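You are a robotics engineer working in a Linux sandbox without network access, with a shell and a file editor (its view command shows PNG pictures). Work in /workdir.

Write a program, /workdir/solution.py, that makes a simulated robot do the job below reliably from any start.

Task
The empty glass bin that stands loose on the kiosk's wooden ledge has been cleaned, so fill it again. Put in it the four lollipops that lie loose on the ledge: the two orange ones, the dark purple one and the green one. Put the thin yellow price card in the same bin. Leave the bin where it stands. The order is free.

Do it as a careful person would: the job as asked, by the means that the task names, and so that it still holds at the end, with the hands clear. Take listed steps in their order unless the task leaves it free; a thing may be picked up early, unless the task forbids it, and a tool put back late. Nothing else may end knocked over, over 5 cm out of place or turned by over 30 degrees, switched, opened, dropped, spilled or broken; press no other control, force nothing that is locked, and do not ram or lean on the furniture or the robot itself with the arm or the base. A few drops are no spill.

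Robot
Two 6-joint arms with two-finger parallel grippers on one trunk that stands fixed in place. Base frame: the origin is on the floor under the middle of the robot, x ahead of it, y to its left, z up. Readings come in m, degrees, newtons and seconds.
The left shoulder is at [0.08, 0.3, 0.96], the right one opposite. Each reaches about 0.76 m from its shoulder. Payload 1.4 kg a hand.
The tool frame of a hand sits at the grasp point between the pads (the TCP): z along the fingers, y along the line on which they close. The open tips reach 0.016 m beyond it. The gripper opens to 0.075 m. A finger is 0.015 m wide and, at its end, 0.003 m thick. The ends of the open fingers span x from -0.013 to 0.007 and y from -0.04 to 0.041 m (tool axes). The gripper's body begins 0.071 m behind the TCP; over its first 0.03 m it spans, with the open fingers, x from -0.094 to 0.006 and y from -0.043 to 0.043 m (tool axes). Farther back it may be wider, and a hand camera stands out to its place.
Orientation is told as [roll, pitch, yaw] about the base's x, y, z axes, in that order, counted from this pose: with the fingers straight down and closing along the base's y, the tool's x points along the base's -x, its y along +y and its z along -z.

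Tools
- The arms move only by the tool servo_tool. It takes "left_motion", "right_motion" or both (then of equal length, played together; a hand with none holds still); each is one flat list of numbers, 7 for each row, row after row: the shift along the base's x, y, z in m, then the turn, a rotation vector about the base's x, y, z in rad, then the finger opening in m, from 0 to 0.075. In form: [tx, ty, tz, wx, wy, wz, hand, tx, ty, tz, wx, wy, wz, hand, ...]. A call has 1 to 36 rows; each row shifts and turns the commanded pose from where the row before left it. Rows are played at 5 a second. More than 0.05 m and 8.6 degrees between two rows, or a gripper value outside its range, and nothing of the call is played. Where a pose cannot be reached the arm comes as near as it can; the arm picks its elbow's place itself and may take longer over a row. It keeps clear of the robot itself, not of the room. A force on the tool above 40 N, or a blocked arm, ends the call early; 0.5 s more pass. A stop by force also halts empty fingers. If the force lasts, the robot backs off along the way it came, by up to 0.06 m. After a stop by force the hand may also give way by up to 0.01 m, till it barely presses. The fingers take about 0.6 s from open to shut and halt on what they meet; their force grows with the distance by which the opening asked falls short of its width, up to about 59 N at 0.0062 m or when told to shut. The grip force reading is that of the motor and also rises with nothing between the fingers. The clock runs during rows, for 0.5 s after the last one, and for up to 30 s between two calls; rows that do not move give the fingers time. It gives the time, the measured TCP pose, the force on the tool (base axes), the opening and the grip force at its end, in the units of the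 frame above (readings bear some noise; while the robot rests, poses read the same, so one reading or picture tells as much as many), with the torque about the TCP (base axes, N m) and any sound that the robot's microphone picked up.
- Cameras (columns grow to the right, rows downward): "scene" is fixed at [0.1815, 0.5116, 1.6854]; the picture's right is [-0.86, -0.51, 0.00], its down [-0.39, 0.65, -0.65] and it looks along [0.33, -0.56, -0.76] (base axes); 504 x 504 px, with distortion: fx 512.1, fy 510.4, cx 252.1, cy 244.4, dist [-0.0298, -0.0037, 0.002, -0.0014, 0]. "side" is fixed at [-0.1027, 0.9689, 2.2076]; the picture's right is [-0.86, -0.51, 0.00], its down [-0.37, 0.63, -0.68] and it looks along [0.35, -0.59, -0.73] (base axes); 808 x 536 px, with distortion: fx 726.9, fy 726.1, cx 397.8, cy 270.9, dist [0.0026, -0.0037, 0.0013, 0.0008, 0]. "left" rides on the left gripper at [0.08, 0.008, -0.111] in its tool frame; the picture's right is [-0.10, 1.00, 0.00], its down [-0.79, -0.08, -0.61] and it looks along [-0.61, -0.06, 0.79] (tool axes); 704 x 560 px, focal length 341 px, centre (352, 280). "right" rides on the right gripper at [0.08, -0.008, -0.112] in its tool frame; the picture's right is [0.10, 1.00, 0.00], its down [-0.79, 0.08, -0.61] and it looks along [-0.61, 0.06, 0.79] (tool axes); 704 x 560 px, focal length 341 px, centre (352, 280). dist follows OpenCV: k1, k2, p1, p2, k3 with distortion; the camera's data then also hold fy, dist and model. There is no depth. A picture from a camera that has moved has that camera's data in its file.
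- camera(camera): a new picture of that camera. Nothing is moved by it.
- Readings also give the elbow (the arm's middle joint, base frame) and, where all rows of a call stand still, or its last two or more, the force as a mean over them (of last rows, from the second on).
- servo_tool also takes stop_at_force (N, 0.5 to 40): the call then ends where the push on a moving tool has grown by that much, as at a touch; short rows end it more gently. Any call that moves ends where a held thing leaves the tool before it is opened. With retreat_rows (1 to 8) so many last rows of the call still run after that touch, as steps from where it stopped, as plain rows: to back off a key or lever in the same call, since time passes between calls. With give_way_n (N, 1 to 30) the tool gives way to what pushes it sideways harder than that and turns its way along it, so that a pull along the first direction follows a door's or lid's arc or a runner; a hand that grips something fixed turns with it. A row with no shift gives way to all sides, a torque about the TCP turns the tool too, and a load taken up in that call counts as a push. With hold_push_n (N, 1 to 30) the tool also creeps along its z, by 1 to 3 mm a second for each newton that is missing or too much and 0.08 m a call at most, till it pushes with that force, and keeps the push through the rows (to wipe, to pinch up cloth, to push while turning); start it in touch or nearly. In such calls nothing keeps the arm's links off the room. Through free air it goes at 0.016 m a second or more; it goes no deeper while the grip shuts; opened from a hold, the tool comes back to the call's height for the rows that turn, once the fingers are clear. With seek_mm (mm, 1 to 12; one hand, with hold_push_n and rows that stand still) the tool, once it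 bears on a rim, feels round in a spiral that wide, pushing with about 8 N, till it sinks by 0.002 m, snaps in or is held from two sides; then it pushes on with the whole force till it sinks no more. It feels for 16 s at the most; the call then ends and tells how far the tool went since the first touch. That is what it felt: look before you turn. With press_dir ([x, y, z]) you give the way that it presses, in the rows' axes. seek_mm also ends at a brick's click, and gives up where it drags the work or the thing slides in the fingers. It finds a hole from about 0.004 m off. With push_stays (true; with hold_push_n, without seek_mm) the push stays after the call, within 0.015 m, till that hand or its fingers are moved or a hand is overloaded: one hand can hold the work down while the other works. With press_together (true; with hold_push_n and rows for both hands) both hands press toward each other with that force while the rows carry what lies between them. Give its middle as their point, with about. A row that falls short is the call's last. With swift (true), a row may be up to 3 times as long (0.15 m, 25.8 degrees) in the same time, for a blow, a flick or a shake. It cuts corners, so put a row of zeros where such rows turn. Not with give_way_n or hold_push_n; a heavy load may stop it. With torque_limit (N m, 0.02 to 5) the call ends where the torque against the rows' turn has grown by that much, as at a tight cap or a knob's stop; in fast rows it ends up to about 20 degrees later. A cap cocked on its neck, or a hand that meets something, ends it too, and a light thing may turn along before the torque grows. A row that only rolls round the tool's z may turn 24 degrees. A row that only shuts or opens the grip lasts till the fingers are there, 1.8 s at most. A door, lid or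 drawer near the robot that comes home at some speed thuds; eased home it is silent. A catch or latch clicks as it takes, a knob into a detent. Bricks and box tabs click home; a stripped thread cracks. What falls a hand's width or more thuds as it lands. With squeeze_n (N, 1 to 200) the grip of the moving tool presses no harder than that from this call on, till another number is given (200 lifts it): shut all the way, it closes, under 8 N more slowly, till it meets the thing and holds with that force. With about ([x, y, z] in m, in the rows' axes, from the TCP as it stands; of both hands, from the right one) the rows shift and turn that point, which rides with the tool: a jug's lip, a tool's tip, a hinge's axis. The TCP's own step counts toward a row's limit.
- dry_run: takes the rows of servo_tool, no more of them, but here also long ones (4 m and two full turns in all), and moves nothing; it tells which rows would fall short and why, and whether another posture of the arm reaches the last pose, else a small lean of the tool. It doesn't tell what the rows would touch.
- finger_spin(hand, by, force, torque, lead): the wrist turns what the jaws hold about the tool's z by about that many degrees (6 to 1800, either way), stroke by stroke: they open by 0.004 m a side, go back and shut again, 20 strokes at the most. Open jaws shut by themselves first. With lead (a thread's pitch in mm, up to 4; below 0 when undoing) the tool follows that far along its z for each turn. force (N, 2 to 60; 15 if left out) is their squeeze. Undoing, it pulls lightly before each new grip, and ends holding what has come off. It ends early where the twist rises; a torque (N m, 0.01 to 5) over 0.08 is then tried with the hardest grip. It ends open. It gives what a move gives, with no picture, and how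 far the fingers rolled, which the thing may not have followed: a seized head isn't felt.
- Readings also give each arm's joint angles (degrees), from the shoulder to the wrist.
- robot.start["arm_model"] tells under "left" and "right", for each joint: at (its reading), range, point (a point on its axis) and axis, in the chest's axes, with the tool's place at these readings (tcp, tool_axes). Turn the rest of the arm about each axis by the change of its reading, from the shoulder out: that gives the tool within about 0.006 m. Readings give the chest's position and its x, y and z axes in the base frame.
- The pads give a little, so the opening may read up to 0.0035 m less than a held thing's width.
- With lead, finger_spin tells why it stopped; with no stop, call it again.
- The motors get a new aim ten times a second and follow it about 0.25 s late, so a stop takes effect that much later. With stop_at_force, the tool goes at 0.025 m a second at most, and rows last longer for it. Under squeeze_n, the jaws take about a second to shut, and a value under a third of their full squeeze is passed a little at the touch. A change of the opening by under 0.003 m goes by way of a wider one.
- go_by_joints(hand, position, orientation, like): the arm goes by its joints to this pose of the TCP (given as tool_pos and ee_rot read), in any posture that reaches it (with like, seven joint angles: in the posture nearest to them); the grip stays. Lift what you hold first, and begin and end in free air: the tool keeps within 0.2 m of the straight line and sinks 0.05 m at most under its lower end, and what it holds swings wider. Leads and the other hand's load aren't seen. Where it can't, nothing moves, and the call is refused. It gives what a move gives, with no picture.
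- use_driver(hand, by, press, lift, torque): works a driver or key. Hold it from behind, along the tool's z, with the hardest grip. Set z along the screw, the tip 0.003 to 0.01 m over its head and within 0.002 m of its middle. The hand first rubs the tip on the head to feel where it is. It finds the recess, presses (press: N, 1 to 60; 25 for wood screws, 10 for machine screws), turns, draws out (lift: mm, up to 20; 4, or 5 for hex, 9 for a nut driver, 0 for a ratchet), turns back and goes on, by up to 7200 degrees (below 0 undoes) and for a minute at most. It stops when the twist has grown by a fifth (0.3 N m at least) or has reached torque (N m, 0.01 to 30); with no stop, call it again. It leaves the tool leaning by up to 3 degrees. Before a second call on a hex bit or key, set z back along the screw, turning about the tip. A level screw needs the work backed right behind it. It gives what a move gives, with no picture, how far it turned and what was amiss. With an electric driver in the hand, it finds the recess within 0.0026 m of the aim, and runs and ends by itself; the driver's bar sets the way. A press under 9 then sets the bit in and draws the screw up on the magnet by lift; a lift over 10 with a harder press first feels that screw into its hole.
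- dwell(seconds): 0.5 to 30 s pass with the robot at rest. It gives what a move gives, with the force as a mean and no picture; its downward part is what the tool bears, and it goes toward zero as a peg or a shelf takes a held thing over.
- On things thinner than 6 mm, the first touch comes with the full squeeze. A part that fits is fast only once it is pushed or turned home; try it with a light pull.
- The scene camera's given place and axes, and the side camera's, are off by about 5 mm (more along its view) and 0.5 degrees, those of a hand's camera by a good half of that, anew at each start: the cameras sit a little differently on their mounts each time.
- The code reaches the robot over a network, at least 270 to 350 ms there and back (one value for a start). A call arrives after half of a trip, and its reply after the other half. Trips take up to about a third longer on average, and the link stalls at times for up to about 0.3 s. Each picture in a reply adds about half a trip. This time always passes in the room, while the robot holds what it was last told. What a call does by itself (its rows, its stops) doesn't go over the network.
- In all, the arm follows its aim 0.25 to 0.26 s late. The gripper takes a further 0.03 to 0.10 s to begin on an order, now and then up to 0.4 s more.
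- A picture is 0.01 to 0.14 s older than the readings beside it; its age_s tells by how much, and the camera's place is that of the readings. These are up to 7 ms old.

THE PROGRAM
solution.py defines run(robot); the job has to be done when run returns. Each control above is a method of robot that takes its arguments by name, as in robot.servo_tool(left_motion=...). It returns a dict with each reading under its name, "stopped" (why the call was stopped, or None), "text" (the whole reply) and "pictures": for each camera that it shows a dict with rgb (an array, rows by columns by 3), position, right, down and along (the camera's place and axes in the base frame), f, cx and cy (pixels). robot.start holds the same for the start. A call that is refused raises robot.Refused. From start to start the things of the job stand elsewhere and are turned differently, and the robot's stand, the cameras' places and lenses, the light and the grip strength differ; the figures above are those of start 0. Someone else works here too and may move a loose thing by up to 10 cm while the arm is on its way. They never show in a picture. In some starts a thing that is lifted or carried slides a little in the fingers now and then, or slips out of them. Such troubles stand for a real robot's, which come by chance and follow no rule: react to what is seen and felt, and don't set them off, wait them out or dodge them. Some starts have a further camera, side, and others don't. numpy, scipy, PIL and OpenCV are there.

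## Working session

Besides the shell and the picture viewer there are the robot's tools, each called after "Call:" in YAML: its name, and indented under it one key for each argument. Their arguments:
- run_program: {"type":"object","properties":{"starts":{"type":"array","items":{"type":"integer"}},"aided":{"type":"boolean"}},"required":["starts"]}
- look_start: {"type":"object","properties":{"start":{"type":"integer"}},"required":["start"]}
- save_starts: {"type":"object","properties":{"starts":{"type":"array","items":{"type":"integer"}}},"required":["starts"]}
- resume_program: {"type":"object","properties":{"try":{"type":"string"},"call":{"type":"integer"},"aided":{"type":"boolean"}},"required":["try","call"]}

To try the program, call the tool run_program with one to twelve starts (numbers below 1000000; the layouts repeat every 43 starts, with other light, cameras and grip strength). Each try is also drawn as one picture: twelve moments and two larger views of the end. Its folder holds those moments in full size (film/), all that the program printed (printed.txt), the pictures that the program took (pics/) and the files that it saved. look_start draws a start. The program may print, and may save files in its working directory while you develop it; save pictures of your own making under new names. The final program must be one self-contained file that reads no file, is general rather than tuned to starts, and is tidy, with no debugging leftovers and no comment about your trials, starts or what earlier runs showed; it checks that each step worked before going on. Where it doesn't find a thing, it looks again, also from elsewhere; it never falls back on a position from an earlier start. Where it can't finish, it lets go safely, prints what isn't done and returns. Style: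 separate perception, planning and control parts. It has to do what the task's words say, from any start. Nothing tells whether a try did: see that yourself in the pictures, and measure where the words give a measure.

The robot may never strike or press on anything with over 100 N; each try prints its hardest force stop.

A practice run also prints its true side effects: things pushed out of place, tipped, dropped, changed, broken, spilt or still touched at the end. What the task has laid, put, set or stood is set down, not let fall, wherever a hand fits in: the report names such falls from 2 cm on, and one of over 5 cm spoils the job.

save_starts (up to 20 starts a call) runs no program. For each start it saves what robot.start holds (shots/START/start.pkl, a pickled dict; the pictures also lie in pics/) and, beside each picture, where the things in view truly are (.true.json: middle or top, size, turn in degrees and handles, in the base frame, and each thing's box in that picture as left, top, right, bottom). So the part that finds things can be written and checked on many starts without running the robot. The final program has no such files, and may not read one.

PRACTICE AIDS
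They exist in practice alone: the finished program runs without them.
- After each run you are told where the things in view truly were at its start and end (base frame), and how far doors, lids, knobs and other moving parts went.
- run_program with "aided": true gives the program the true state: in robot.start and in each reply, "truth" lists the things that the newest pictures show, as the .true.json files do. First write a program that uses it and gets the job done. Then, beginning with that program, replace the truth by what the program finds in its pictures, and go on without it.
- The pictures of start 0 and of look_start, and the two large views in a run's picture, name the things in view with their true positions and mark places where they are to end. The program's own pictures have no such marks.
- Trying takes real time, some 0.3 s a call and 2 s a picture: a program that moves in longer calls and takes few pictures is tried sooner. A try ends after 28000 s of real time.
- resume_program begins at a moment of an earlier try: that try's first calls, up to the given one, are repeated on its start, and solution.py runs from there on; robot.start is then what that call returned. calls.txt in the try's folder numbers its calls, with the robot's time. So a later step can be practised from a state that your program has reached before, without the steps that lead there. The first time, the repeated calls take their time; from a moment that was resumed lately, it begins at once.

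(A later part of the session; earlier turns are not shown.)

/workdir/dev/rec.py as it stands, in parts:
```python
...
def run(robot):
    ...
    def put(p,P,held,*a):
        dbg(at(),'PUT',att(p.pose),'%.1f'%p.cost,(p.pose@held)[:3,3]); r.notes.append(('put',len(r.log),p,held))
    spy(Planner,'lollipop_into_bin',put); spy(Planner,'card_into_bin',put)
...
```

Call:
run_program:
  starts: [44,45,47,51,55,71]
  aided: true

```text
start 44: the program crashed; ended at 810 s after 291 calls; force stops 0; side effects: none; picture: runs/011_start44/film.png
truly, at the start (base frame, m): price card middle [0.545, -0.185, 0.931], turned -90.0 degrees; $ 250 glass bin top [0.568, 0.011, 0.934], turned 90.0 degrees; lollipop middle [0.565, 0.148, 0.939], turned -30.0 degrees; lollipop middle [0.584, 0.191, 0.939], turned -15.0 degrees; lollipop middle [0.621, -0.156, 0.939], turned -104.0 degrees; dotted lollipop middle [0.676, 0.144, 0.939], turned -80.0 degrees; taped note middle [0.497, -0.425, 0.878]; chocolate wafer middle [0.557, -0.287, 0.941], turned -4.0 degrees; key fob middle [0.567, 0.291, 0.936], turned -125.0 degrees; chocolate wafer middle [0.557, -0.287, 0.957], turned -4.0 degrees; delivery note middle [0.602, 0.319, 0.93]; blue wafer carton middle [0.59, -0.289, 0.964], turned -94.0 degrees; brass door key middle [0.608, 0.308, 0.932], turned to -0.0 degrees (shut -35.0, open 100.0); delivery note middle [0.608, 0.326, 0.931]; steel door key middle [0.61, 0.317, 0.934], turned to 0.0 degrees (shut -35.0, open 100.0); sealed wafer carton middle [0.582, -0.399, 0.958], turned -94.0 degrees
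truly, at the end (base frame, m): price card middle [0.555, 0.004, 0.963], turned -15.0 degrees; $ 250 glass bin top [0.563, 0.012, 0.934], turned 90.0 degrees; lollipop middle [0.596, 0.003, 0.943], turned 35.0 degrees; lollipop middle [0.551, 0.027, 0.943], turned 9.0 degrees; lollipop middle [0.597, 0.026, 0.946], turned -36.0 degrees; dotted lollipop middle [0.59, 0.029, 0.95], turned 31.0 degrees; wrapped toffee middle [0.556, -0.397, 1.038], turned 75.0 degrees; taped note middle [0.497, -0.425, 0.878]; wrapped toffee middle [0.565, -0.447, 1.038], turned -41.0 degrees; wrapped toffee middle [0.554, -0.484, 1.038], turned 56.0 degrees; wrapped toffee middle [0.558, -0.47, 1.07], turned -59.0 degrees; wrapped toffee middle [0.559, -0.473, 1.054], turned -46.0 degrees; wrapped toffee middle [0.576, -0.393, 1.055], turned -20.0 degrees; wrapped toffee middle [0.58, -0.417, 1.052], turned 170.0 degrees; wrapped bonbon middle [0.55, -0.426, 1.166], turned 101.0 degrees; wrapped toffee middle [0.574, -0.455, 1.054], turned 134.0 degrees
truly, parts that move: brass door key turns from -35 (shut) to 100 (open) degrees: -0 at the start, -0 to -0 on the way, -0 at the end; steel door key turns from -35 (shut) to 100 (open) degrees: 0 at the start, 0 to 0 on the way, 0 at the end
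Setback: the hand fell short of where it was sent.
Not seen in the bin: 1 of the lollipops.
Traceback (most recent call last):
  File "solution.py", line 1547, in run
    r.save(); dbg('cpu %.0f'%time.process_time())
    ~~~~~~^^
  File "solution.py", line 1492, in save
    pickle.dump((st,s.log,s.notes),open('rec.pkl','wb'))
    ~~~~~~~~~~~^^^^^^^^^^^^^^^^^^^^^^^^^^^^^^^^^^^^^^^^^
_pickle.PicklingError: Can't pickle <class '<run_path>.Approach'>: import of module '<run_path>' failed

start 45: the program crashed; ended at 799 s after 295 calls; force stops 0; side effects: none; picture: runs/011_start45/film.png
truly, at the start (base frame, m): price card middle [0.482, -0.181, 0.931], turned -98.0 degrees; $ 250 glass bin top [0.515, 0.015, 0.934], turned -90.0 degrees; lollipop middle [0.515, 0.148, 0.939], turned -30.0 degrees; lollipop middle [0.534, 0.191, 0.939], turned -15.0 degrees; lollipop middle [0.566, -0.184, 0.939], turned -74.0 degrees; dotted lollipop middle [0.605, 0.135, 0.938], turned -2.0 degrees; taped note middle [0.447, -0.425, 0.878]; chocolate wafer middle [0.507, -0.287, 0.941], turned -4.0 degrees; chocolate wafer middle [0.507, -0.287, 0.957], turned -4.0 degrees; key fob middle [0.517, 0.291, 0.936], turned -125.0 degrees; blue wafer carton middle [0.54, -0.289, 0.964], turned -94.0 degrees; delivery note middle [0.552, 0.319, 0.93]; sealed wafer carton middle [0.532, -0.399, 0.958], turned -94.0 degrees; brass door key middle [0.558, 0.308, 0.932], turned to -0.0 degrees (shut -35.0, open 100.0); delivery note middle [0.558, 0.326, 0.931]; steel door key middle [0.56, 0.317, 0.934], turned to 0.0 degrees (shut -35.0, open 100.0)
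truly, at the end (base frame, m): price card middle [0.495, 0.02, 0.976], turned -30.0 degrees; $ 250 glass bin top [0.515, 0.015, 0.934], turned -90.0 degrees; lollipop middle [0.529, 0.008, 0.943], turned 29.0 degrees; lollipop middle [0.56, 0.025, 0.943], turned -52.0 degrees; lollipop middle [0.535, 0.029, 0.945], turned -38.0 degrees; dotted lollipop middle [0.518, 0.021, 0.948], turned 10.0 degrees; wrapped toffee middle [0.506, -0.397, 1.038], turned 75.0 degrees; wrapped toffee middle [0.526, -0.393, 1.055], turned -20.0 degrees; wrapped toffee middle [0.515, -0.447, 1.038], turned -41.0 degrees; wrapped toffee middle [0.508, -0.47, 1.07], turned -59.0 degrees; wrapped toffee middle [0.509, -0.473, 1.054], turned -46.0 degrees; wrapped toffee middle [0.504, -0.484, 1.038], turned 56.0 degrees; taped note middle [0.447, -0.425, 0.878]; wrapped toffee middle [0.53, -0.417, 1.052], turned 170.0 degrees; wrapped toffee middle [0.537, -0.392, 1.038], turned -108.0 degrees; wrapped toffee middle [0.524, -0.455, 1.054], turned 134.0 degrees
truly, parts that move: brass door key turns from -35 (shut) to 100 (open) degrees: -0 at the start, -0 to -0 on the way, -0 at the end; steel door key turns from -35 (shut) to 100 (open) degrees: 0 at the start, 0 to 0 on the way, 0 at the end
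Setback: the hand fell short of where it was sent.
Not seen in the bin: the price card.
Traceback (most recent call last):
  File "solution.py", line 1547, in run
    r.save(); dbg('cpu %.0f'%time.process_time())
    ~~~~~~^^
  File "solution.py", line 1492, in save
    pickle.dump((st,s.log,s.notes),open('rec.pkl','wb'))
    ~~~~~~~~~~~^^^^^^^^^^^^^^^^^^^^^^^^^^^^^^^^^^^^^^^^^
_pickle.PicklingError: Can't pickle <class '<run_path>.Approach'>: import of module '<run_path>' failed

start 47: the program crashed; ended at 802 s after 290 calls; force stops 0; side effects: none; picture: runs/011_start47/film.png
truly, at the start (base frame, m): price card middle [0.495, -0.235, 0.931], turned -90.0 degrees; lollipop middle [0.515, 0.098, 0.939], turned -30.0 degrees; lollipop middle [0.534, 0.141, 0.939], turned -15.0 degrees; lollipop middle [0.578, -0.183, 0.939], turned 140.0 degrees; dotted lollipop middle [0.627, 0.135, 0.939], turned -95.0 degrees; chocolate wafer middle [0.507, -0.337, 0.957], turned -4.0 degrees; key fob middle [0.517, 0.241, 0.936], turned -125.0 degrees; taped note middle [0.447, -0.475, 0.878]; mobile phone middle [0.55, 0.328, 0.935], turned -91.0 degrees; delivery note middle [0.552, 0.269, 0.93]; blue wafer carton middle [0.54, -0.339, 0.964], turned -94.0 degrees; delivery note middle [0.558, 0.276, 0.931]; brass door key middle [0.558, 0.258, 0.932], turned to -0.0 degrees (shut -35.0, open 100.0); steel door key middle [0.56, 0.267, 0.934], turned to 0.0 degrees (shut -35.0, open 100.0); wrapped mint middle [0.506, 0.471, 0.943], turned 165.0 degrees; sealed wafer carton middle [0.532, -0.449, 0.958], turned -94.0 degrees
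truly, at the end (base frame, m): price card middle [0.535, -0.048, 0.964], turned -80.0 degrees; lollipop middle [0.547, -0.048, 0.943], turned 38.0 degrees; lollipop middle [0.55, -0.028, 0.943], turned 21.0 degrees; lollipop middle [0.54, -0.033, 0.955], turned -133.0 degrees; dotted lollipop middle [0.56, -0.038, 0.954], turned 148.0 degrees; wrapped toffee middle [0.506, -0.447, 1.038], turned 75.0 degrees; wrapped mint middle [0.506, 0.471, 1.021], turned 165.0 degrees; wrapped mint middle [0.496, 0.492, 1.039], turned 93.0 degrees; chocolate wafer middle [0.507, -0.337, 0.957], turned -4.0 degrees; wrapped mint middle [0.506, 0.482, 1.032], turned -127.0 degrees; wrapped toffee middle [0.526, -0.443, 1.055], turned -20.0 degrees; chocolate wafer middle [0.507, -0.337, 0.941], turned -4.0 degrees; wrapped mint middle [0.496, 0.511, 1.028], turned 89.0 degrees; chew packet middle [0.535, 0.411, 1.02], turned 1.0 degrees; lollipop middle [0.528, 0.501, 1.114], turned 48.0 degrees; wrapped mint middle [0.496, 0.492, 0.961], turned 93.0 degrees
truly, parts that move: brass door key turns from -35 (shut) to 100 (open) degrees: -0 at the start, -0 to -0 on the way, -0 at the end; steel door key turns from -35 (shut) to 100 (open) degrees: 0 at the start, 0 to 0 on the way, 0 at the end
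Setback: the hand fell short of where it was sent.
Not seen in the bin: 1 of the lollipops.
Traceback (most recent call last):
  File "solution.py", line 1547, in run
    r.save(); dbg('cpu %.0f'%time.process_time())
    ~~~~~~^^
  File "solution.py", line 1492, in save
    pickle.dump((st,s.log,s.notes),open('rec.pkl','wb'))
    ~~~~~~~~~~~^^^^^^^^^^^^^^^^^^^^^^^^^^^^^^^^^^^^^^^^^
_pickle.PicklingError: Can't pickle <class '<run_path>.Approach'>: import of module '<run_path>' failed

start 51: the program crashed; ended at 1140 s after 421 calls; force stops 0; side effects: none; picture: runs/011_start51/film.png
truly, at the start (base frame, m): price card middle [0.592, -0.166, 0.931], turned 86.0 degrees; $ 250 glass bin top [0.634, -0.002, 0.934], turned 72.0 degrees; lollipop middle [0.615, 0.148, 0.939], turned -30.0 degrees; lollipop middle [0.634, 0.191, 0.939], turned -15.0 degrees; lollipop middle [0.685, -0.19, 0.939], turned -74.0 degrees; dotted lollipop middle [0.683, 0.232, 0.939], turned 16.0 degrees; taped note middle [0.547, -0.425, 0.878]; chocolate wafer middle [0.607, -0.287, 0.941], turned -4.0 degrees; key fob middle [0.617, 0.291, 0.936], turned -125.0 degrees; chocolate wafer middle [0.607, -0.287, 0.957], turned -4.0 degrees; delivery note middle [0.652, 0.319, 0.93]; blue wafer carton middle [0.64, -0.289, 0.964], turned -94.0 degrees; brass door key middle [0.658, 0.308, 0.932], turned to -0.0 degrees (shut -35.0, open 100.0); delivery note middle [0.658, 0.326, 0.931]; sealed wafer carton middle [0.632, -0.399, 0.958], turned -94.0 degrees; steel door key middle [0.66, 0.317, 0.934], turned to 0.0 degrees (shut -35.0, open 100.0)
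truly, at the end (base frame, m): price card middle [0.603, -0.163, 0.931], turned 86.0 degrees; $ 250 glass bin top [0.633, -0.002, 0.934], turned 71.0 degrees; lollipop middle [0.667, 0.0, 0.943], turned 13.0 degrees; lollipop middle [0.641, 0.018, 0.943], turned 0.0 degrees; lollipop middle [0.671, 0.025, 0.945], turned -25.0 degrees; dotted lollipop middle [0.631, -0.031, 0.943], turned -17.0 degrees; taped note middle [0.547, -0.425, 0.878]; wrapped toffee middle [0.606, -0.397, 1.038], turned 75.0 degrees; wrapped toffee middle [0.604, -0.484, 1.038], turned 56.0 degrees; wrapped toffee middle [0.608, -0.47, 1.07], turned -59.0 degrees; wrapped toffee middle [0.615, -0.447, 1.038], turned -41.0 degrees; wrapped toffee middle [0.609, -0.473, 1.054], turned -46.0 degrees; wrapped toffee middle [0.626, -0.393, 1.055], turned -20.0 degrees; wrapped bonbon middle [0.6, -0.426, 1.166], turned 101.0 degrees; wrapped bonbon middle [0.596, -0.389, 1.192], turned -95.0 degrees; wrapped toffee middle [0.624, -0.455, 1.054], turned 134.0 degrees
truly, parts that move: brass door key turns from -35 (shut) to 100 (open) degrees: -0 at the start, -0 to -0 on the way, -0 at the end; steel door key turns from -35 (shut) to 100 (open) degrees: 0 at the start, 0 to 0 on the way, 0 at the end
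Setback: a lollipop that was laid in the bin isn't seen there.
Setback: a card isn't where it was.
Setback: a card isn't where it was.
Setback: a card isn't where it was.
Setback: a card isn't where it was.
Setback: a card isn't where it was.
Setback: a card isn't where it was.
Not seen in the bin: the price card.
Traceback (most recent call last):
  File "solution.py", line 1547, in run
    r.save(); dbg('cpu %.0f'%time.process_time())
    ~~~~~~^^
  File "solution.py", line 1492, in save
    pickle.dump((st,s.log,s.notes),open('rec.pkl','wb'))
    ~~~~~~~~~~~^^^^^^^^^^^^^^^^^^^^^^^^^^^^^^^^^^^^^^^^^
_pickle.PicklingError: Can't pickle <class '<run_path>.Approach'>: import of module '<run_path>' failed

start 55: the program crashed; ended at 1464 s after 609 calls; force stops 0; side effects: none; picture: runs/011_start55/film.png
truly, at the start (base frame, m): price card middle [0.612, -0.146, 0.931], turned 11.0 degrees; $ 250 glass bin top [0.615, 0.065, 0.934], turned -90.0 degrees; lollipop middle [0.615, 0.198, 0.939], turned -30.0 degrees; lollipop middle [0.634, 0.241, 0.939], turned -15.0 degrees; lollipop middle [0.626, -0.04, 0.939], turned 160.0 degrees; dotted lollipop middle [0.726, 0.221, 0.939], turned 96.0 degrees; taped note middle [0.547, -0.375, 0.878]; key fob middle [0.617, 0.341, 0.936], turned -125.0 degrees; chocolate wafer middle [0.607, -0.237, 0.957], turned -4.0 degrees; sealed wafer carton middle [0.632, -0.349, 0.958], turned -94.0 degrees; wrapped toffee middle [0.606, -0.347, 1.038], turned 75.0 degrees; blue wafer carton middle [0.64, -0.239, 0.964], turned -94.0 degrees; delivery note middle [0.652, 0.369, 0.93]; brass door key middle [0.658, 0.358, 0.932], turned to -0.0 degrees (shut -35.0, open 100.0); steel door key middle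 [0.66, 0.367, 0.934], turned to 0.0 degrees (shut -35.0, open 100.0); delivery note middle [0.658, 0.376, 0.931]
truly, at the end (base frame, m): price card middle [0.612, -0.144, 0.931], turned 11.0 degrees; $ 250 glass bin top [0.615, 0.065, 0.934], turned -90.0 degrees; lollipop middle [0.63, 0.031, 0.943], turned -23.0 degrees; lollipop middle [0.613, 0.078, 0.943], turned 15.0 degrees; lollipop middle [0.61, 0.086, 0.946], turned 136.0 degrees; dotted lollipop middle [0.668, 0.056, 0.947], turned 68.0 degrees; taped note middle [0.547, -0.375, 0.878]; wrapped toffee middle [0.606, -0.347, 1.038], turned 75.0 degrees; wrapped toffee middle [0.604, -0.434, 1.038], turned 56.0 degrees; wrapped toffee middle [0.608, -0.42, 1.07], turned -59.0 degrees; wrapped toffee middle [0.609, -0.423, 1.054], turned -46.0 degrees; wrapped toffee middle [0.615, -0.397, 1.038], turned -41.0 degrees; wrapped bonbon middle [0.6, -0.376, 1.166], turned 101.0 degrees; wrapped toffee middle [0.624, -0.405, 1.054], turned 134.0 degrees; wrapped toffee middle [0.626, -0.343, 1.055], turned -20.0 degrees; wrapped toffee middle [0.63, -0.367, 1.052], turned 170.0 degrees
truly, parts that move: brass door key turns from -35 (shut) to 100 (open) degrees: -0 at the start, -0 to -0 on the way, -0 at the end; steel door key turns from -35 (shut) to 100 (open) degrees: 0 at the start, 0 to 0 on the way, 0 at the end
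Setback: a lollipop that was laid in the bin isn't seen there.
Setback: a card isn't where it was.
Setback: there is no room for the hand.
Setback: a card isn't where it was.
Setback: there is no room for the hand.
Not seen in the bin: 1 of the lollipops and the price card.
Traceback (most recent call last):
  File "solution.py", line 1547, in run
    r.save(); dbg('cpu %.0f'%time.process_time())
    ~~~~~~^^
  File "solution.py", line 1492, in save
    pickle.dump((st,s.log,s.notes),open('rec.pkl','wb'))
    ~~~~~~~~~~~^^^^^^^^^^^^^^^^^^^^^^^^^^^^^^^^^^^^^^^^^
_pickle.PicklingError: Can't pickle <class '<run_path>.Approach'>: import of module '<run_path>' failed

start 71: the program crashed; ended at 780 s after 285 calls; force stops 0; side effects: none; picture: runs/011_start71/film.png
truly, at the start (base frame, m): price card middle [0.586, -0.216, 0.931], turned 83.0 degrees; $ 250 glass bin top [0.654, -0.054, 0.934], turned 89.0 degrees; lollipop middle [0.615, 0.098, 0.939], turned -30.0 degrees; lollipop middle [0.634, 0.141, 0.939], turned -15.0 degrees; lollipop middle [0.676, -0.184, 0.939], turned -84.0 degrees; dotted lollipop middle [0.71, 0.146, 0.938], turned -9.0 degrees; chocolate wafer middle [0.607, -0.337, 0.941], turned -4.0 degrees; chocolate wafer middle [0.607, -0.337, 0.957], turned -4.0 degrees; taped note middle [0.547, -0.475, 0.878]; key fob middle [0.617, 0.241, 0.936], turned -125.0 degrees; mobile phone middle [0.65, 0.328, 0.935], turned -91.0 degrees; blue wafer carton middle [0.64, -0.339, 0.964], turned -94.0 degrees; delivery note middle [0.652, 0.269, 0.93]; delivery note middle [0.658, 0.276, 0.931]; brass door key middle [0.658, 0.258, 0.932], turned to -0.0 degrees (shut -35.0, open 100.0); steel door key middle [0.66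, 0.267, 0.934], turned to 0.0 degrees (shut -35.0, open 100.0)
truly, at the end (base frame, m): price card middle [0.69, -0.061, 0.955], turned 84.0 degrees; $ 250 glass bin top [0.654, -0.054, 0.934], turned 89.0 degrees; lollipop middle [0.675, -0.069, 0.943], turned -27.0 degrees; lollipop middle [0.658, -0.016, 0.943], turned 18.0 degrees; lollipop middle [0.646, -0.027, 0.958], turned 149.0 degrees; dotted lollipop middle [0.66, -0.087, 0.943], turned -5.0 degrees; taped note middle [0.547, -0.475, 0.878]; wrapped toffee middle [0.606, -0.447, 1.038], turned 75.0 degrees; wrapped mint middle [0.596, 0.492, 1.039], turned 93.0 degrees; wrapped mint middle [0.606, 0.471, 1.021], turned 165.0 degrees; chocolate wafer middle [0.607, -0.337, 0.957], turned -4.0 degrees; wrapped mint middle [0.606, 0.482, 1.032], turned -127.0 degrees; wrapped mint middle [0.596, 0.492, 0.961], turned 93.0 degrees; chocolate wafer middle [0.607, -0.337, 0.941], turned -4.0 degrees; lollipop middle [0.628, 0.501, 1.114], turned 48.0 degrees; wrapped mint middle [0.613, 0.497, 1.045], turned 99.0 degrees
truly, parts that move: brass door key turns from -35 (shut) to 100 (open) degrees: -0 at the start, -0 to -0 on the way, -0 at the end; steel door key turns from -35 (shut) to 100 (open) degrees: 0 at the start, 0 to 0 on the way, 0 at the end
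Setback: a lollipop that was laid in the bin isn't seen there.
Not seen in the bin: 1 of the lollipops.
Traceback (most recent call last):
  File "solution.py", line 1547, in run
    r.save(); dbg('cpu %.0f'%time.process_time())
    ~~~~~~^^
  File "solution.py", line 1492, in save
    pickle.dump((st,s.log,s.notes),open('rec.pkl','wb'))
    ~~~~~~~~~~~^^^^^^^^^^^^^^^^^^^^^^^^^^^^^^^^^^^^^^^^^
_pickle.PicklingError: Can't pickle <class '<run_path>.Approach'>: import of module '<run_path>' failed
```

```bash
cd /workdir; sed -i "s/r.notes.append(('put',len(r.log),p,held))/r.notes.append(('put',len(r.log),p.way,held))/" dev/rec.py; cut -c1-210 runs/011_start44/dbg.txt
```

```text
[c36 p16] calib 0.70
[c36 p16] find bin 16 [0.57  0.011 0.923 0.006] 0.67; next 0.30
[c36 p16] Ledge(front=np.float64(0.5005000000000002), right_end=np.float64(-0.2540000000000001))
[c36 p16] refine bin 16 [0.569 0.011 0.93  0.006] d [-0.7  0.   0.   0. ] 0.69
[c61 p28] find bin 12 [0.569 0.012 0.93  0.006] 0.61; next 0.00
[c61 p28] find lollipop 12 next 0.20
[c61 p28] find card-in 12 next 0.46
[c61 p28] find lollipop 12 [0.536 0.165 0.945 5.753] 0.93; [0.551 0.2   0.945 6.028] 0.93; [ 0.631 -0.124  0.945  4.451] 0.76; [0.67  0.178 0.945 4.875] 0.75; next 0.00
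[c61 p28] find card 12 [ 0.546 -0.184  0.931  1.577] 0.71; next 0.51
[c61 p28] PLAN left [0.536 0.165 0.945 5.753] -57/31/11 1.9 o0.051 -12/38/-12 2.3 [0.541 0.002 0.96 ]
[c61 p28] PLAN right [0.536 0.165 0.945 5.753] 6/71/10 4.9 o0.040 3/52/-1 6.5 [0.553 0.016 0.968]
[c66 p30] find lollipop 2 [0.551 0.2   0.945 6.034] 0.94; [0.536 0.166 0.945 5.753] 0.93; next 0.00
[c66 p30] PLAN left [0.536 0.166 0.945 5.753] -56/29/10 2.2 o0.047 -22/37/-16 2.6 [ 0.54  -0.003  0.962]
[c70 p30] entered [-0.3  0.7 -1.1] [0.1 0.1 0.3] F [-2.6, 1.3, -0.2] lows [-5, 1, -1]
[c71 p30] grip left 0.029 27.1
[c76 p32] find bin 2 [0.569 0.01  0.93  0.006] 0.72; [0.626 0.146 0.93  1.577] 0.46; next 0.00
[c76 p32] PUT -12/36/-11 1.8 [0.546 0.    0.952]
[c81 p32] entered [-0.4  0.5  0.4] [ 0.1  0.  -0. ] F [-1.7, 0.2, 1.0] lows [-3, 4, 4, 0]
[c82 p32] release left 0.0358
[c87 p34] find bin 2 [0.569 0.011 0.93  0.   ] 0.62; [0.625 0.192 0.93  2.474] 0.45; [0.578 0.127 0.93  0.006] 0.44; next 0.00
[c87 p34] find lollipop 2 [ 0.552 -0.003  0.949  0.48 ] 0.87; next 0.29
[c87 p34] find card-in 2 next 0.31
[c87 p34] PLAN left [0.551 0.2   0.945 6.028] -27/37/-5 1.0 o0.047 -8/36/-7 6.9 [0.526 0.017 0.971]
[c87 p34] PLAN right [0.551 0.2   0.945 6.028] 18/70/9 1.9 o0.045 17/49/3 8.5 [0.549 0.025 0.976]
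[c91 p36] find lollipop 2 [0.551 0.202 0.945 6.015] 0.96; next 0.25
[c91 p36] PLAN left [0.551 0.202 0.945 6.015] -35/36/-3 0.8 o0.051 -14/35/-11 7.0 [0.526 0.015 0.971]
[c94 p36] entered [0.7 1.1 0.5] [ 0.  -0.1  0.2] F [2.5, 0.1, 3.0] lows [2, 0]
[c95 p36] grip left 0.0264 27.6
[c100 p38] find bin 2 [0.569 0.01  0.93  0.006] 0.72; [ 0.591 -0.126  0.93   1.583] 0.54; next 0.00
[c100 p38] PUT -11/35/-9 7.6 [0.53  0.013 0.968]
[c105 p38] entered [-0.5  0.2  0.3] [-0.   0.2 -0.1] F [-6.3, 4.8, -3.8] lows [-4, 4, -5, 0]
[c106 p38] release left 0.0359
[c111 p40] find bin 2 [0.569 0.011 0.93  0.   ] 0.63; [0.615 0.187 0.93  2.637] 0.45; [ 0.58   0.127  0.93  -0.006] 0.43; next 0.00
[c111 p40] find lollipop 2 [ 0.555 -0.006  0.949  0.524] 0.87; [0.53  0.01  0.949 0.355] 0.85; next 0.00
[c111 p40] find card-in 2 next 0.27
[c111 p40] PLAN left [ 0.631 -0.124  0.945  4.451] -5/71/-19 10.7 o0.045 -38/46/10 11.9 [0.591 0.018 0.982]
[c111 p40] PLAN right [ 0.631 -0.124  0.945  4.451] 22/48/-12 2.9 o0.044 70/56/-17 4.6 [0.57  0.036 0.965]
[c116 p42] find lollipop 2 [ 0.631 -0.121  0.945  4.463] 0.83; next 0.33
[c116 p42] PLAN right [ 0.631 -0.121  0.945  4.463] 20/40/-12 2.9 o0.051 88/59/-21 7.8 [0.548 0.037 0.974]
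[c120 p42] entered [-0.1  0.9  0.4] [0.1 0.2 0.1] F [-7.5, -2.7, -1.7] lows [3, 4, 0]
[c121 p42] grip right 0.0298 29.4
[c126 p44] find bin 2 [0.569 0.012 0.93  0.013] 0.62; [0.64  0.17  0.93  0.062] 0.39; next 0.00
[c126 p44] PUT 73/53/-19 4.0 [0.566 0.041 0.958]
[c130 p44] entered [ 0.3  0.2 -1.6] [-0.1 -0.3  0.1] F [4.1, 0.7, 0.6] lows [-2, -2, -2]
[c131 p44] release right 0.0368
[c136 p46] find bin 2 [0.569 0.011 0.93  0.013] 0.65; next 0.00
[c136 p46] find lollipop 2 [ 0.555 -0.006  0.949  0.517] 0.82; [0.572 0.044 0.949 5.579] 0.80; [0.532 0.01  0.949 0.318] 0.71; next 0.00
[c136 p46] find card-in 2 next 0.30
[c136 p46] PLAN left [0.67  0.178 0.945 4.875] -42/48/12 3.8 o0.040 11/47/12 9.4 [0.542 0.025 0.976]
[c136 p46] PLAN right [0.67  0.178 0.945 4.875] 47/75/-22 219.5 o0.041 -7/57/16 9.9 [0.594 0.007 0.975]
[c141 p48] find lollipop 2 [0.671 0.177 0.945 4.881] 0.81; next 0.20
[c141 p48] PLAN left [0.671 0.177 0.945 4.881] -43/48/11 3.8 o0.039 16/50/15 9.0 [0.543 0.027 0.975]
[c147 p48] entered [0.3 0.3 0.7] [-0.  -0.1 -0. ] F [-8.4, 1.3, -1.1] lows [0, 2, 6, 3, 1]
[c148 p48] grip left 0.028 29.5
[c153 p50] find bin 2 [0.569 0.01  0.93  0.   ] 0.67; next 0.00
[c153 p50] PUT 3/41/0 6.8 [0.551 0.011 0.953]
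[c160 p50] entered [ 6.3 -3.1 14.4] [-1.3 -2.7  0.5] F [-5.7, 3.3, 6.5] lows [-1, 9, 18, 17, 16, 14]
[c161 p50] release left 0.0361
[c162 p50] PRINT Setback: the hand fell short of where it was sent.
[c188 p62] find bin 12 [0.565 0.013 0.93  0.   ] 0.58; next 0.00
[c188 p62] find lollipop 12 [ 0.569 -0.016  0.949  0.592] 0.69; [0.568 0.044 0.949 5.716] 0.60; [0.562 0.014 0.949 0.536] 0.48; [0.518 0.021 0.949 0.169] 0.43; next 0.00
[c188 p62] find card-in 12 next 0.29
[c188 p62] find lollipop 12 [ 0.57  -0.016  0.945  0.592] 0.68; [0.57  0.046 0.945 5.716] 0.53; [0.562 0.015 0.945 0.492] 0.48; next 0.33
[c188 p62] find card 12 [ 0.546 -0.185  0.931  1.571] 0.74; next 0.42
[c214 p74] find bin 12 [0.564 0.013 0.93  0.006] 0.62; next 0.00
[c214 p74] find lollipop 12 [ 0.568 -0.016  0.949  0.598] 0.73; [0.567 0.045 0.949 5.729] 0.47; [0.518 0.022 0.949 0.168] 0.45; next 0.30
[c214 p74] find card-in 12 next 0.32
[c214 p74] find lollipop 12 [ 0.57  -0.015  0.945  0.598] 0.66; next 0.40
[c214 p74] find card 12 [ 0.546 -0.184  0.931  1.571] 0.70; next 0.49
[c214 p74] DRAG left [ 0.546 -0.184  0.931  1.571] -41/68/0 1.5 o0.000 -41/68/0 0.0 [ 0.523 -0.173  0.943]
[c214 p74] DRAG right [ 0.546 -0.184  0.931  1.571] 5/31/0 0.9 o0.000 5/31/0 0.0 [ 0.527 -0.184  0.948]
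[c218 p76] find card 2 [ 0.546 -0.185  0.931  1.571] 0.82; next 0.00
[c218 p76] DRAG right [ 0.546 -0.185  0.931  1.571] 2/31/0 1.0 o0.000 2/31/0 0.0 [ 0.527 -0.185  0.948]
[c222 p76] entered [ 0.9 -0.9  0.9] [ 0.   0.1 -0.2] F [11.7, 4.0, 2.0] lows [1, -4, 1]
[c223 p76] press [ 559.7 -186.   948.1] [5.3, 2.3, 3.6] 6 25 946 -35) d(590 32 951 31)
[c224 p76] rub [-0.012  0.   ] [ 558.6 -185.4  947.6] [5.9, 2.1, 4.6] 6 25 946 -35) d(590 32 951 31)
[c225 p77] refine card 1 [ 0.546 -0.186  0.931  1.571] d [ 1.1 -1.1  0.   0. ] 0.89
[c226 p77] rub [-0.012  0.   ] [ 555.6 -184.5  947.3] [7.5, 0.7, 4.4] 6 25 946 -35) d(590 32 951 31)
[c227 p78] refine card 1 [ 0.544 -0.185  0.931  1.577] d [0.7 0.4 0.  0.4] 0.85
[c228 p78] rub [-0.012 -0.   ] [ 547.1 -184.   946.9] [4.8, -0.1, 3.5] 6 25 946 -35) d(590 32 951 31)
[c229 p79] refine card 1 [ 0.536 -0.185  0.931  1.577] d [ 0.  -0.8  0.   0. ] 0.85
[c230 p79] rub [-0.012  0.   ] [ 538.1 -183.8  946.8] [6.8, 0.8, 4.0] 6 25 946 -35) d(590 32 951 31)
[c231 p80] refine card 1 [ 0.527 -0.184  0.931  1.571] d [ 0.4  0.4  0.  -0.4] 0.83
[c232 p80] rub [-0.011 -0.001] [ 528.5 -184.1  946.5] [5.3, 0.0, 4.4] 6 25 946 -35) d(590 32 951 31)
[c233 p81] refine card 1 [ 0.518 -0.185  0.931  1.577] d [0.4 0.  0.  0.4] 0.83
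[c234 p81] rub [0.014 0.001] [ 529.5 -184.7  945.2] [-5.8, -1.8, 6.8] 6 25 946 -35) d(590 32 951 31)
[c235 p81] ease_off [ 516.  -187.8  948.1] [-7.0, -2.7, -0.5] 6 25 946 -35) d(590 32 951 31)
[c240 p83] find card 2 [ 0.518 -0.186  0.931  1.571] 0.83; next 0.00
[c240 p83] CARD right [ 0.518 -0.186  0.931  1.571] -25/90/-90 4.5 o0.030 23/28/-120 2.9 [0.536 0.01  1.018]
[c244 p83] entered [-0.8  0.4  0.3] [ 0.1 -0.4 -0.3] F [-3.4, -1.5, 2.2] lows [0, 2, 0]
[c245 p83] grip right 0.0004 59.4
[c247 p84] refine card 1 [ 0.519 -0.187  0.931  1.602] d [ 1.5 -1.1  0.   1.8] 0.00
[c251 p86] find bin 2 [0.564 0.012 0.93  0.   ] 0.65; next 0.35
[c251 p86] PUT 26/28/-117 2.9 [0.561 0.012 0.979]
[c258 p86] entered [1.1 0.9 5.5] [ 0.6 -0.9  0.1] F [1.7, 1.8, 2.2] lows [2, 1, 6, 6, 6, 5]
[c259 p86] release right 0.0222
[c264 p88] find bin 2 [0.564 0.012 0.93  0.013] 0.58; [0.637 0.198 0.93  0.006] 0.50; next 0.00
[c264 p88] find lollipop 2 next 0.37
[c264 p88] find card-in 2 [0.553 0.001 0.958 2.967] 1.00; next 0.00
[c290 p100] find bin 12 [0.565 0.013 0.93  0.006] 0.58; next 0.27
[c290 p100] find lollipop 12 next 0.24
[c290 p100] find card-in 12 [0.552 0.005 0.966 2.88 ] 0.99; next 0.00
[c290 p100] find lollipop 12 next 0.27
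[c290 p100] find card 12 next 0.53
[c291 p100] PRINT Not seen in the bin: 1 of the lollipops.
```

```bash
cd /workdir; f(){ grep -v "find bin\|PLAN\|card-in" runs/011_start$1/dbg.txt | sed 's/ [a-z]*([0-9 -]*)//g' | cut -c1-170; }; echo 45; f 45 | grep -v "find lolli" | sed -n '4,60p'; echo 47;  f 47 | grep "entered\|PRINT\|PUT\|grip\|tight\|ease"; echo 71; f 71 | grep "entered\|PRINT\|PUT\|grip\|tight\|ease"
```

```text
45
[c61 p28] find card 12 [ 0.465 -0.186  0.931  1.428] 0.66; next 0.46
[c69 p30] entered [-0.8  0.4 -0.6] [-0.   0.2 -0.2] F [3.9, -1.7, 1.5] lows [-2, -1]
[c70 p30] grip left 0.0298 26.3
[c75 p32] PUT -20/28/-13 1.1 [0.471 0.    0.952]
[c79 p32] entered [ 0.2 -0.6  0.6] [-0.1  0.2 -0. ] F [5.5, -4.0, 2.9] lows [-8, 2, 1]
[c80 p32] release left 0.0367
[c92 p36] entered [-1.2 -0.7  0.9] [-0.   0.1 -0.1] F [0.8, 1.3, 1.8] lows [-2, 1]
[c93 p36] grip left 0.0274 28.5
[c98 p38] PUT -29/23/51 4.0 [0.497 0.034 0.957]
[c103 p38] entered [0.3 1.3 0.6] [0.2 0.1 0.1] F [-3.7, 1.9, -0.5] lows [0, 4, -1, 1]
[c104 p38] release left 0.0364
[c120 p42] entered [-0.8 -0.9 -2.8] [-0.2  0.3  0.1] F [-0.3, 0.6, -2.4] lows [2, -3, 2, -2, -3]
[c121 p42] grip right 0.028 27.7
[c126 p44] PUT 25/33/21 2.4 [0.465 0.028 0.951]
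[c133 p44] entered [0.3 0.6 2.3] [ 0.4 -0.2  0.1] F [-7.4, -6.4, -3.6] lows [12, 1, 3, 2, 2, 2]
[c134 p44] release right 0.0366
[c150 p48] entered [-0.8  0.4 -1.7] [-0.   0.1  0.2] F [8.8, -2.2, 3.2] lows [1, 2, 1, -2, -2]
[c151 p48] grip left 0.0268 27.9
[c156 p50] PUT -14/25/-12 5.4 [0.458 0.01  0.955]
[c162 p50] entered [ 1.3 -1.6  1.4] [-0.3 -0.5 -0.1] F [3.0, -2.6, 4.4] lows [-3, 4, 2, 2, 1]
[c163 p50] release left 0.0357
[c168 p52] DRAG left [ 0.465 -0.186  0.931  1.428] -43/56/0 2.1 o0.000 -43/56/0 0.0 [ 0.456 -0.158  0.945]
[c168 p52] DRAG right [ 0.465 -0.186  0.931  1.428] 0/19/0 1.5 o0.000 0/19/0 0.0 [ 0.462 -0.15   0.948]
[c173 p54] find card 2 [ 0.465 -0.184  0.931  1.434] 0.89; next 0.14
[c173 p54] DRAG right [ 0.465 -0.184  0.931  1.434] 3/19/0 1.3 o0.000 3/19/0 0.0 [ 0.462 -0.159  0.948]
[c176 p54] entered [ 0.6 -1.  -1.2] [-0.1  0.4  0.1] F [3.9, 1.1, 0.9] lows [-3, -1]
[c177 p54] press [ 480.3 -185.3  945.6] [6.4, 2.4, 5.3] 7 23 946 -30)
[c178 p54] rub [-0.007  0.01 ] [ 479.1 -181.8  945.1] [5.7, -0.6, 3.9] 7 23 946 -30)
[c179 p55] refine card 1 [ 0.466 -0.183  0.931  1.434] d [ 1.9 -1.5  0.  -0. ] 0.94
[c180 p55] rub [-0.007  0.01 ] [ 477.3 -175.2  945.1] [5.0, -0.7, 4.2] 7 23 946 -30)
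[c181 p56] refine card 1 [ 0.463 -0.176  0.931  1.428] d [-0.4 -0.4  0.  -0.4] 0.92
[c182 p56] rub [-0.008  0.009] [ 473.  -165.6  945.2] [4.9, -0.3, 4.3] 7 23 946 -30)
[c183 p57] refine card 1 [ 0.46  -0.168  0.931  1.428] d [ 0.8 -1.5  0.   0. ] 0.89
[c184 p57] rub [-0.01   0.007] [ 466.6 -157.6  945. ] [6.6, -0.4, 5.6] 7 23 946 -30)
[c185 p58] refine card 1 [ 0.454 -0.161  0.931  1.428] d [ 0.8 -0.4  0.   0. ] 0.89
[c186 p58] rub [-0.007  0.002] [ 461.9 -154.1  944.8] [4.8, 0.0, 5.2] 7 23 946 -30)
[c187 p59] refine card 1 [ 0.45  -0.157  0.931  1.421] d [ 0.8 -0.4  0.  -0.4] 0.83
[c188 p59] rub [-0.003 -0.001] [ 461.3 -154.1  944.5] [9.4, 1.4, 4.4] 7 23 946 -30)
[c189 p60] refine card 1 [ 0.45  -0.157  0.931  1.428] d [0.  0.4 0.  0.4] 0.84
[c190 p60] rub [ 0.011 -0.003] [ 461.9 -155.8  943.2] [-3.0, -1.2, 6.7] 7 23 946 -30)
[c191 p60] ease_off [ 450.3 -156.3  954. ] [-4.8, -1.8, -2.9] 7 23 946 -30)
[c196 p62] find card 2 [ 0.45  -0.161  0.931  1.421] 0.80; next 0.25
[c196 p62] CARD right [ 0.45  -0.161  0.931  1.421] -24/90/-90 8.6 o0.030 28/22/-120 2.9 [ 0.47  -0.     1.013]
[c199 p62] entered [0.4 1.1 0.5] [ 0.  -0.2  0.2] F [-1.6, -1.0, 1.5] lows [-1, 0]
[c200 p62] grip right 0.0 56.4
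[c202 p63] refine card 1 [ 0.441 -0.163  0.931  1.446] d [-8.2 -2.3  0.   1.4] 0.00
[c206 p65] PUT 27/21/-120 2.9 [0.483 0.006 0.974]
[c213 p65] entered [3.6 2.2 7.4] [ 1.  -1.5 -0.1] F [0.3, 0.5, 5.3] lows [-2, 7, 10, 8, 8, 7]
[c214 p65] release right 0.0221
[c216 p65] PRINT Setback: the hand fell short of where it was sent.
[c242 p77] find card 12 next 0.42
[c268 p89] find card 12 next 0.46
[c294 p101] find card 12 next 0.45
[c295 p101] PRINT Not seen in the bin: the price card.
47
[c69 p30] entered [-1.2  0.1  0.6] [ 0.   0.3 -0. ] F [2.8, 0.0, 0.9] lows [-4, 1]
[c70 p30] grip left 0.0293 28.5
[c75 p32] PUT -11/38/-24 2.5 [ 0.509 -0.074  0.952]
[c81 p32] entered [-0.6  0.  -0. ] [0.2 0.2 0.2] F [-9.0, 6.9, -3.4] lows [-1, 6, 5, -2, 0]
[c82 p32] release left 0.0361
[c97 p36] entered [-0.7 -0.6 -0.3] [-0.4 -0.  -0.2] F [-2.6, -4.4, -1.3] lows [0, 3, 3, 0]
[c98 p36] grip right 0.0278 28.4
[c103 p38] PUT 33/46/10 5.9 [ 0.499 -0.042  0.966]
[c109 p38] entered [-0.8  0.8 -0. ] [ 0.2  0.2 -0.3] F [0.6, 0.7, 0.8] lows [-1, -1, 2, 2, 0]
[c110 p38] release right 0.0363
[c122 p42] entered [ 0.3 -0.6  1.5] [ 0.  -0.1 -0.2] F [0.2, 0.7, 2.0] lows [2, 1]
[c123 p42] grip right 0.0279 27.3
[c128 p44] PUT 69/44/-8 3.4 [ 0.546 -0.023  0.954]
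[c131 p44] entered [ 0.7 -0.9  0.9] [ 0.1 -0.  -0.1] F [3.3, 0.5, 1.9] lows [-5, 1]
[c132 p44] release right 0.0362
[c145 p48] entered [ 0.3 -0.2  0.8] [-0.3  0.  -0.1] F [4.0, -2.3, 1.9] lows [-2, 1]
[c146 p48] grip left 0.0314 27.9
[c151 p50] PUT -60/49/-4 4.2 [ 0.56  -0.057  0.962]
[c157 p50] entered [ 2.6 -1.3 -2.5] [ 0.5 -0.5 -0.2] F [3.4, -0.7, 6.1] lows [15, 23, 12, 6, -2]
[c158 p50] release left 0.0353
[c159 p50] PRINT Setback: the hand fell short of where it was sent.
[c218 p76] entered [-0.4 -0.4 -0.6] [-0.1  0.3 -0. ] F [3.3, 0.9, 1.2] lows [-1, -1]
[c235 p83] ease_off [ 454.6 -186.9  950.7] [-4.5, -2.1, -1.7] 3 955 -133)
[c244 p85] entered [ 0.5  0.6 -1.3] [ 0.9  0.1 -0.1] F [-2.2, -1.3, -0.5] lows [2, 5, -1]
[c245 p85] grip right 0.0003 59.2
[c251 p88] PUT -2/56/-60 2.8 [ 0.526 -0.045  0.979]
[c257 p88] entered [-0.3  1.6  2.7] [ 0.6  0.  -0.1] F [0.1, 0.3, -1.1] lows [4, 7, -2, -2, 3]
[c258 p88] release right 0.0222
[c290 p102] PRINT Not seen in the bin: 1 of the lollipops.
71
[c70 p30] entered [ 0.9 -0.8 -0.2] [ 0.2 -0.  -0.2] F [2.9, 3.4, 0.1] lows [3, 2, -2, 0]
[c71 p30] grip right 0.029 26.3
[c76 p32] PUT 3/52/2 6.7 [ 0.641 -0.051  0.968]
[c80 p32] entered [-0.6 -0.1 -1.5] [-0.   0.2  0.4] F [-11.4, -6.0, -2.9] lows [0, 6, -1]
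[c81 p32] release right 0.0359
[c94 p36] entered [ 0.3  0.9 -1.2] [0.  0.1 0.2] F [-5.7, -5.2, -0.1] lows [1, 3, -1]
[c95 p36] grip right 0.0278 26.4
[c100 p38] PUT 19/50/13 10.2 [ 0.621 -0.036  0.977]
[c105 p38] entered [-0.2  0.1  0.9] [ 0.  0. -0.] F [4.6, 3.4, -0.4] lows [-2, 2, -2, 1]
[c106 p38] release right 0.036
[c118 p42] entered [-0.4 -0.4  1. ] [-0.1  0.1 -0. ] F [-7.7, -1.5, -1.8] lows [0, 1]
[c119 p42] grip right 0.0324 26.4
[c124 p44] PUT 8/54/18 12.0 [ 0.655 -0.037  0.978]
[c124 p44] tight route 6.4 58 62 41/30/-89 8/54/18
[c130 p44] entered [ 0.7 -0.7 -0.7] [-0.2  0.2 -0.2] F [-11.8, -5.8, -3.6] lows [-4, -2, 1, 2, -1]
[c131 p44] release right 0.0388
[c136 p46] PRINT Setback: a lollipop that was laid in the bin isn't seen there.
[c144 p48] entered [-1.3  0.1  0.5] [-0.   0.1 -0.3] F [-7.6, 2.0, -0.2] lows [-1, 0]
[c145 p48] grip left 0.0274 26.4
[c150 p50] PUT -33/60/-17 10.8 [ 0.619 -0.08   0.974]
[c156 p50] entered [ 1.   1.1 -3.3] [-0.   0.4  0. ] F [3.3, -3.8, -0.2] lows [6, 7, -4, -4, -3]
[c157 p50] release left 0.0364
[c220 p78] entered [-0.  -0.7  0.1] [ 0.3  0.2 -0.2] F [7.7, 1.6, 1.9] lows [-5, 0]
[c233 p83] ease_off [ 562.3 -219.3  946.1] [-7.2, -1.8, -0.2] -27 957 149)
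[c242 p85] entered [-0.7 -0.2  0.6] [-0.2 -0.5  0.3] F [-3.1, 0.7, 1.4] lows [3, 3, 1]
[c243 p85] grip right 0.0003 54.5
[c249 p88] PUT 37/51/67 3.3 [ 0.675 -0.056  0.98 ]
[c252 p88] entered [-0.  -0.5  1. ] [-0.1 -0.   0.2] F [-13.3, -3.5, -4.8] lows [2, 1]
[c253 p88] release right 0.0221
[c285 p102] PRINT Not seen in the bin: 1 of the lollipops.
```

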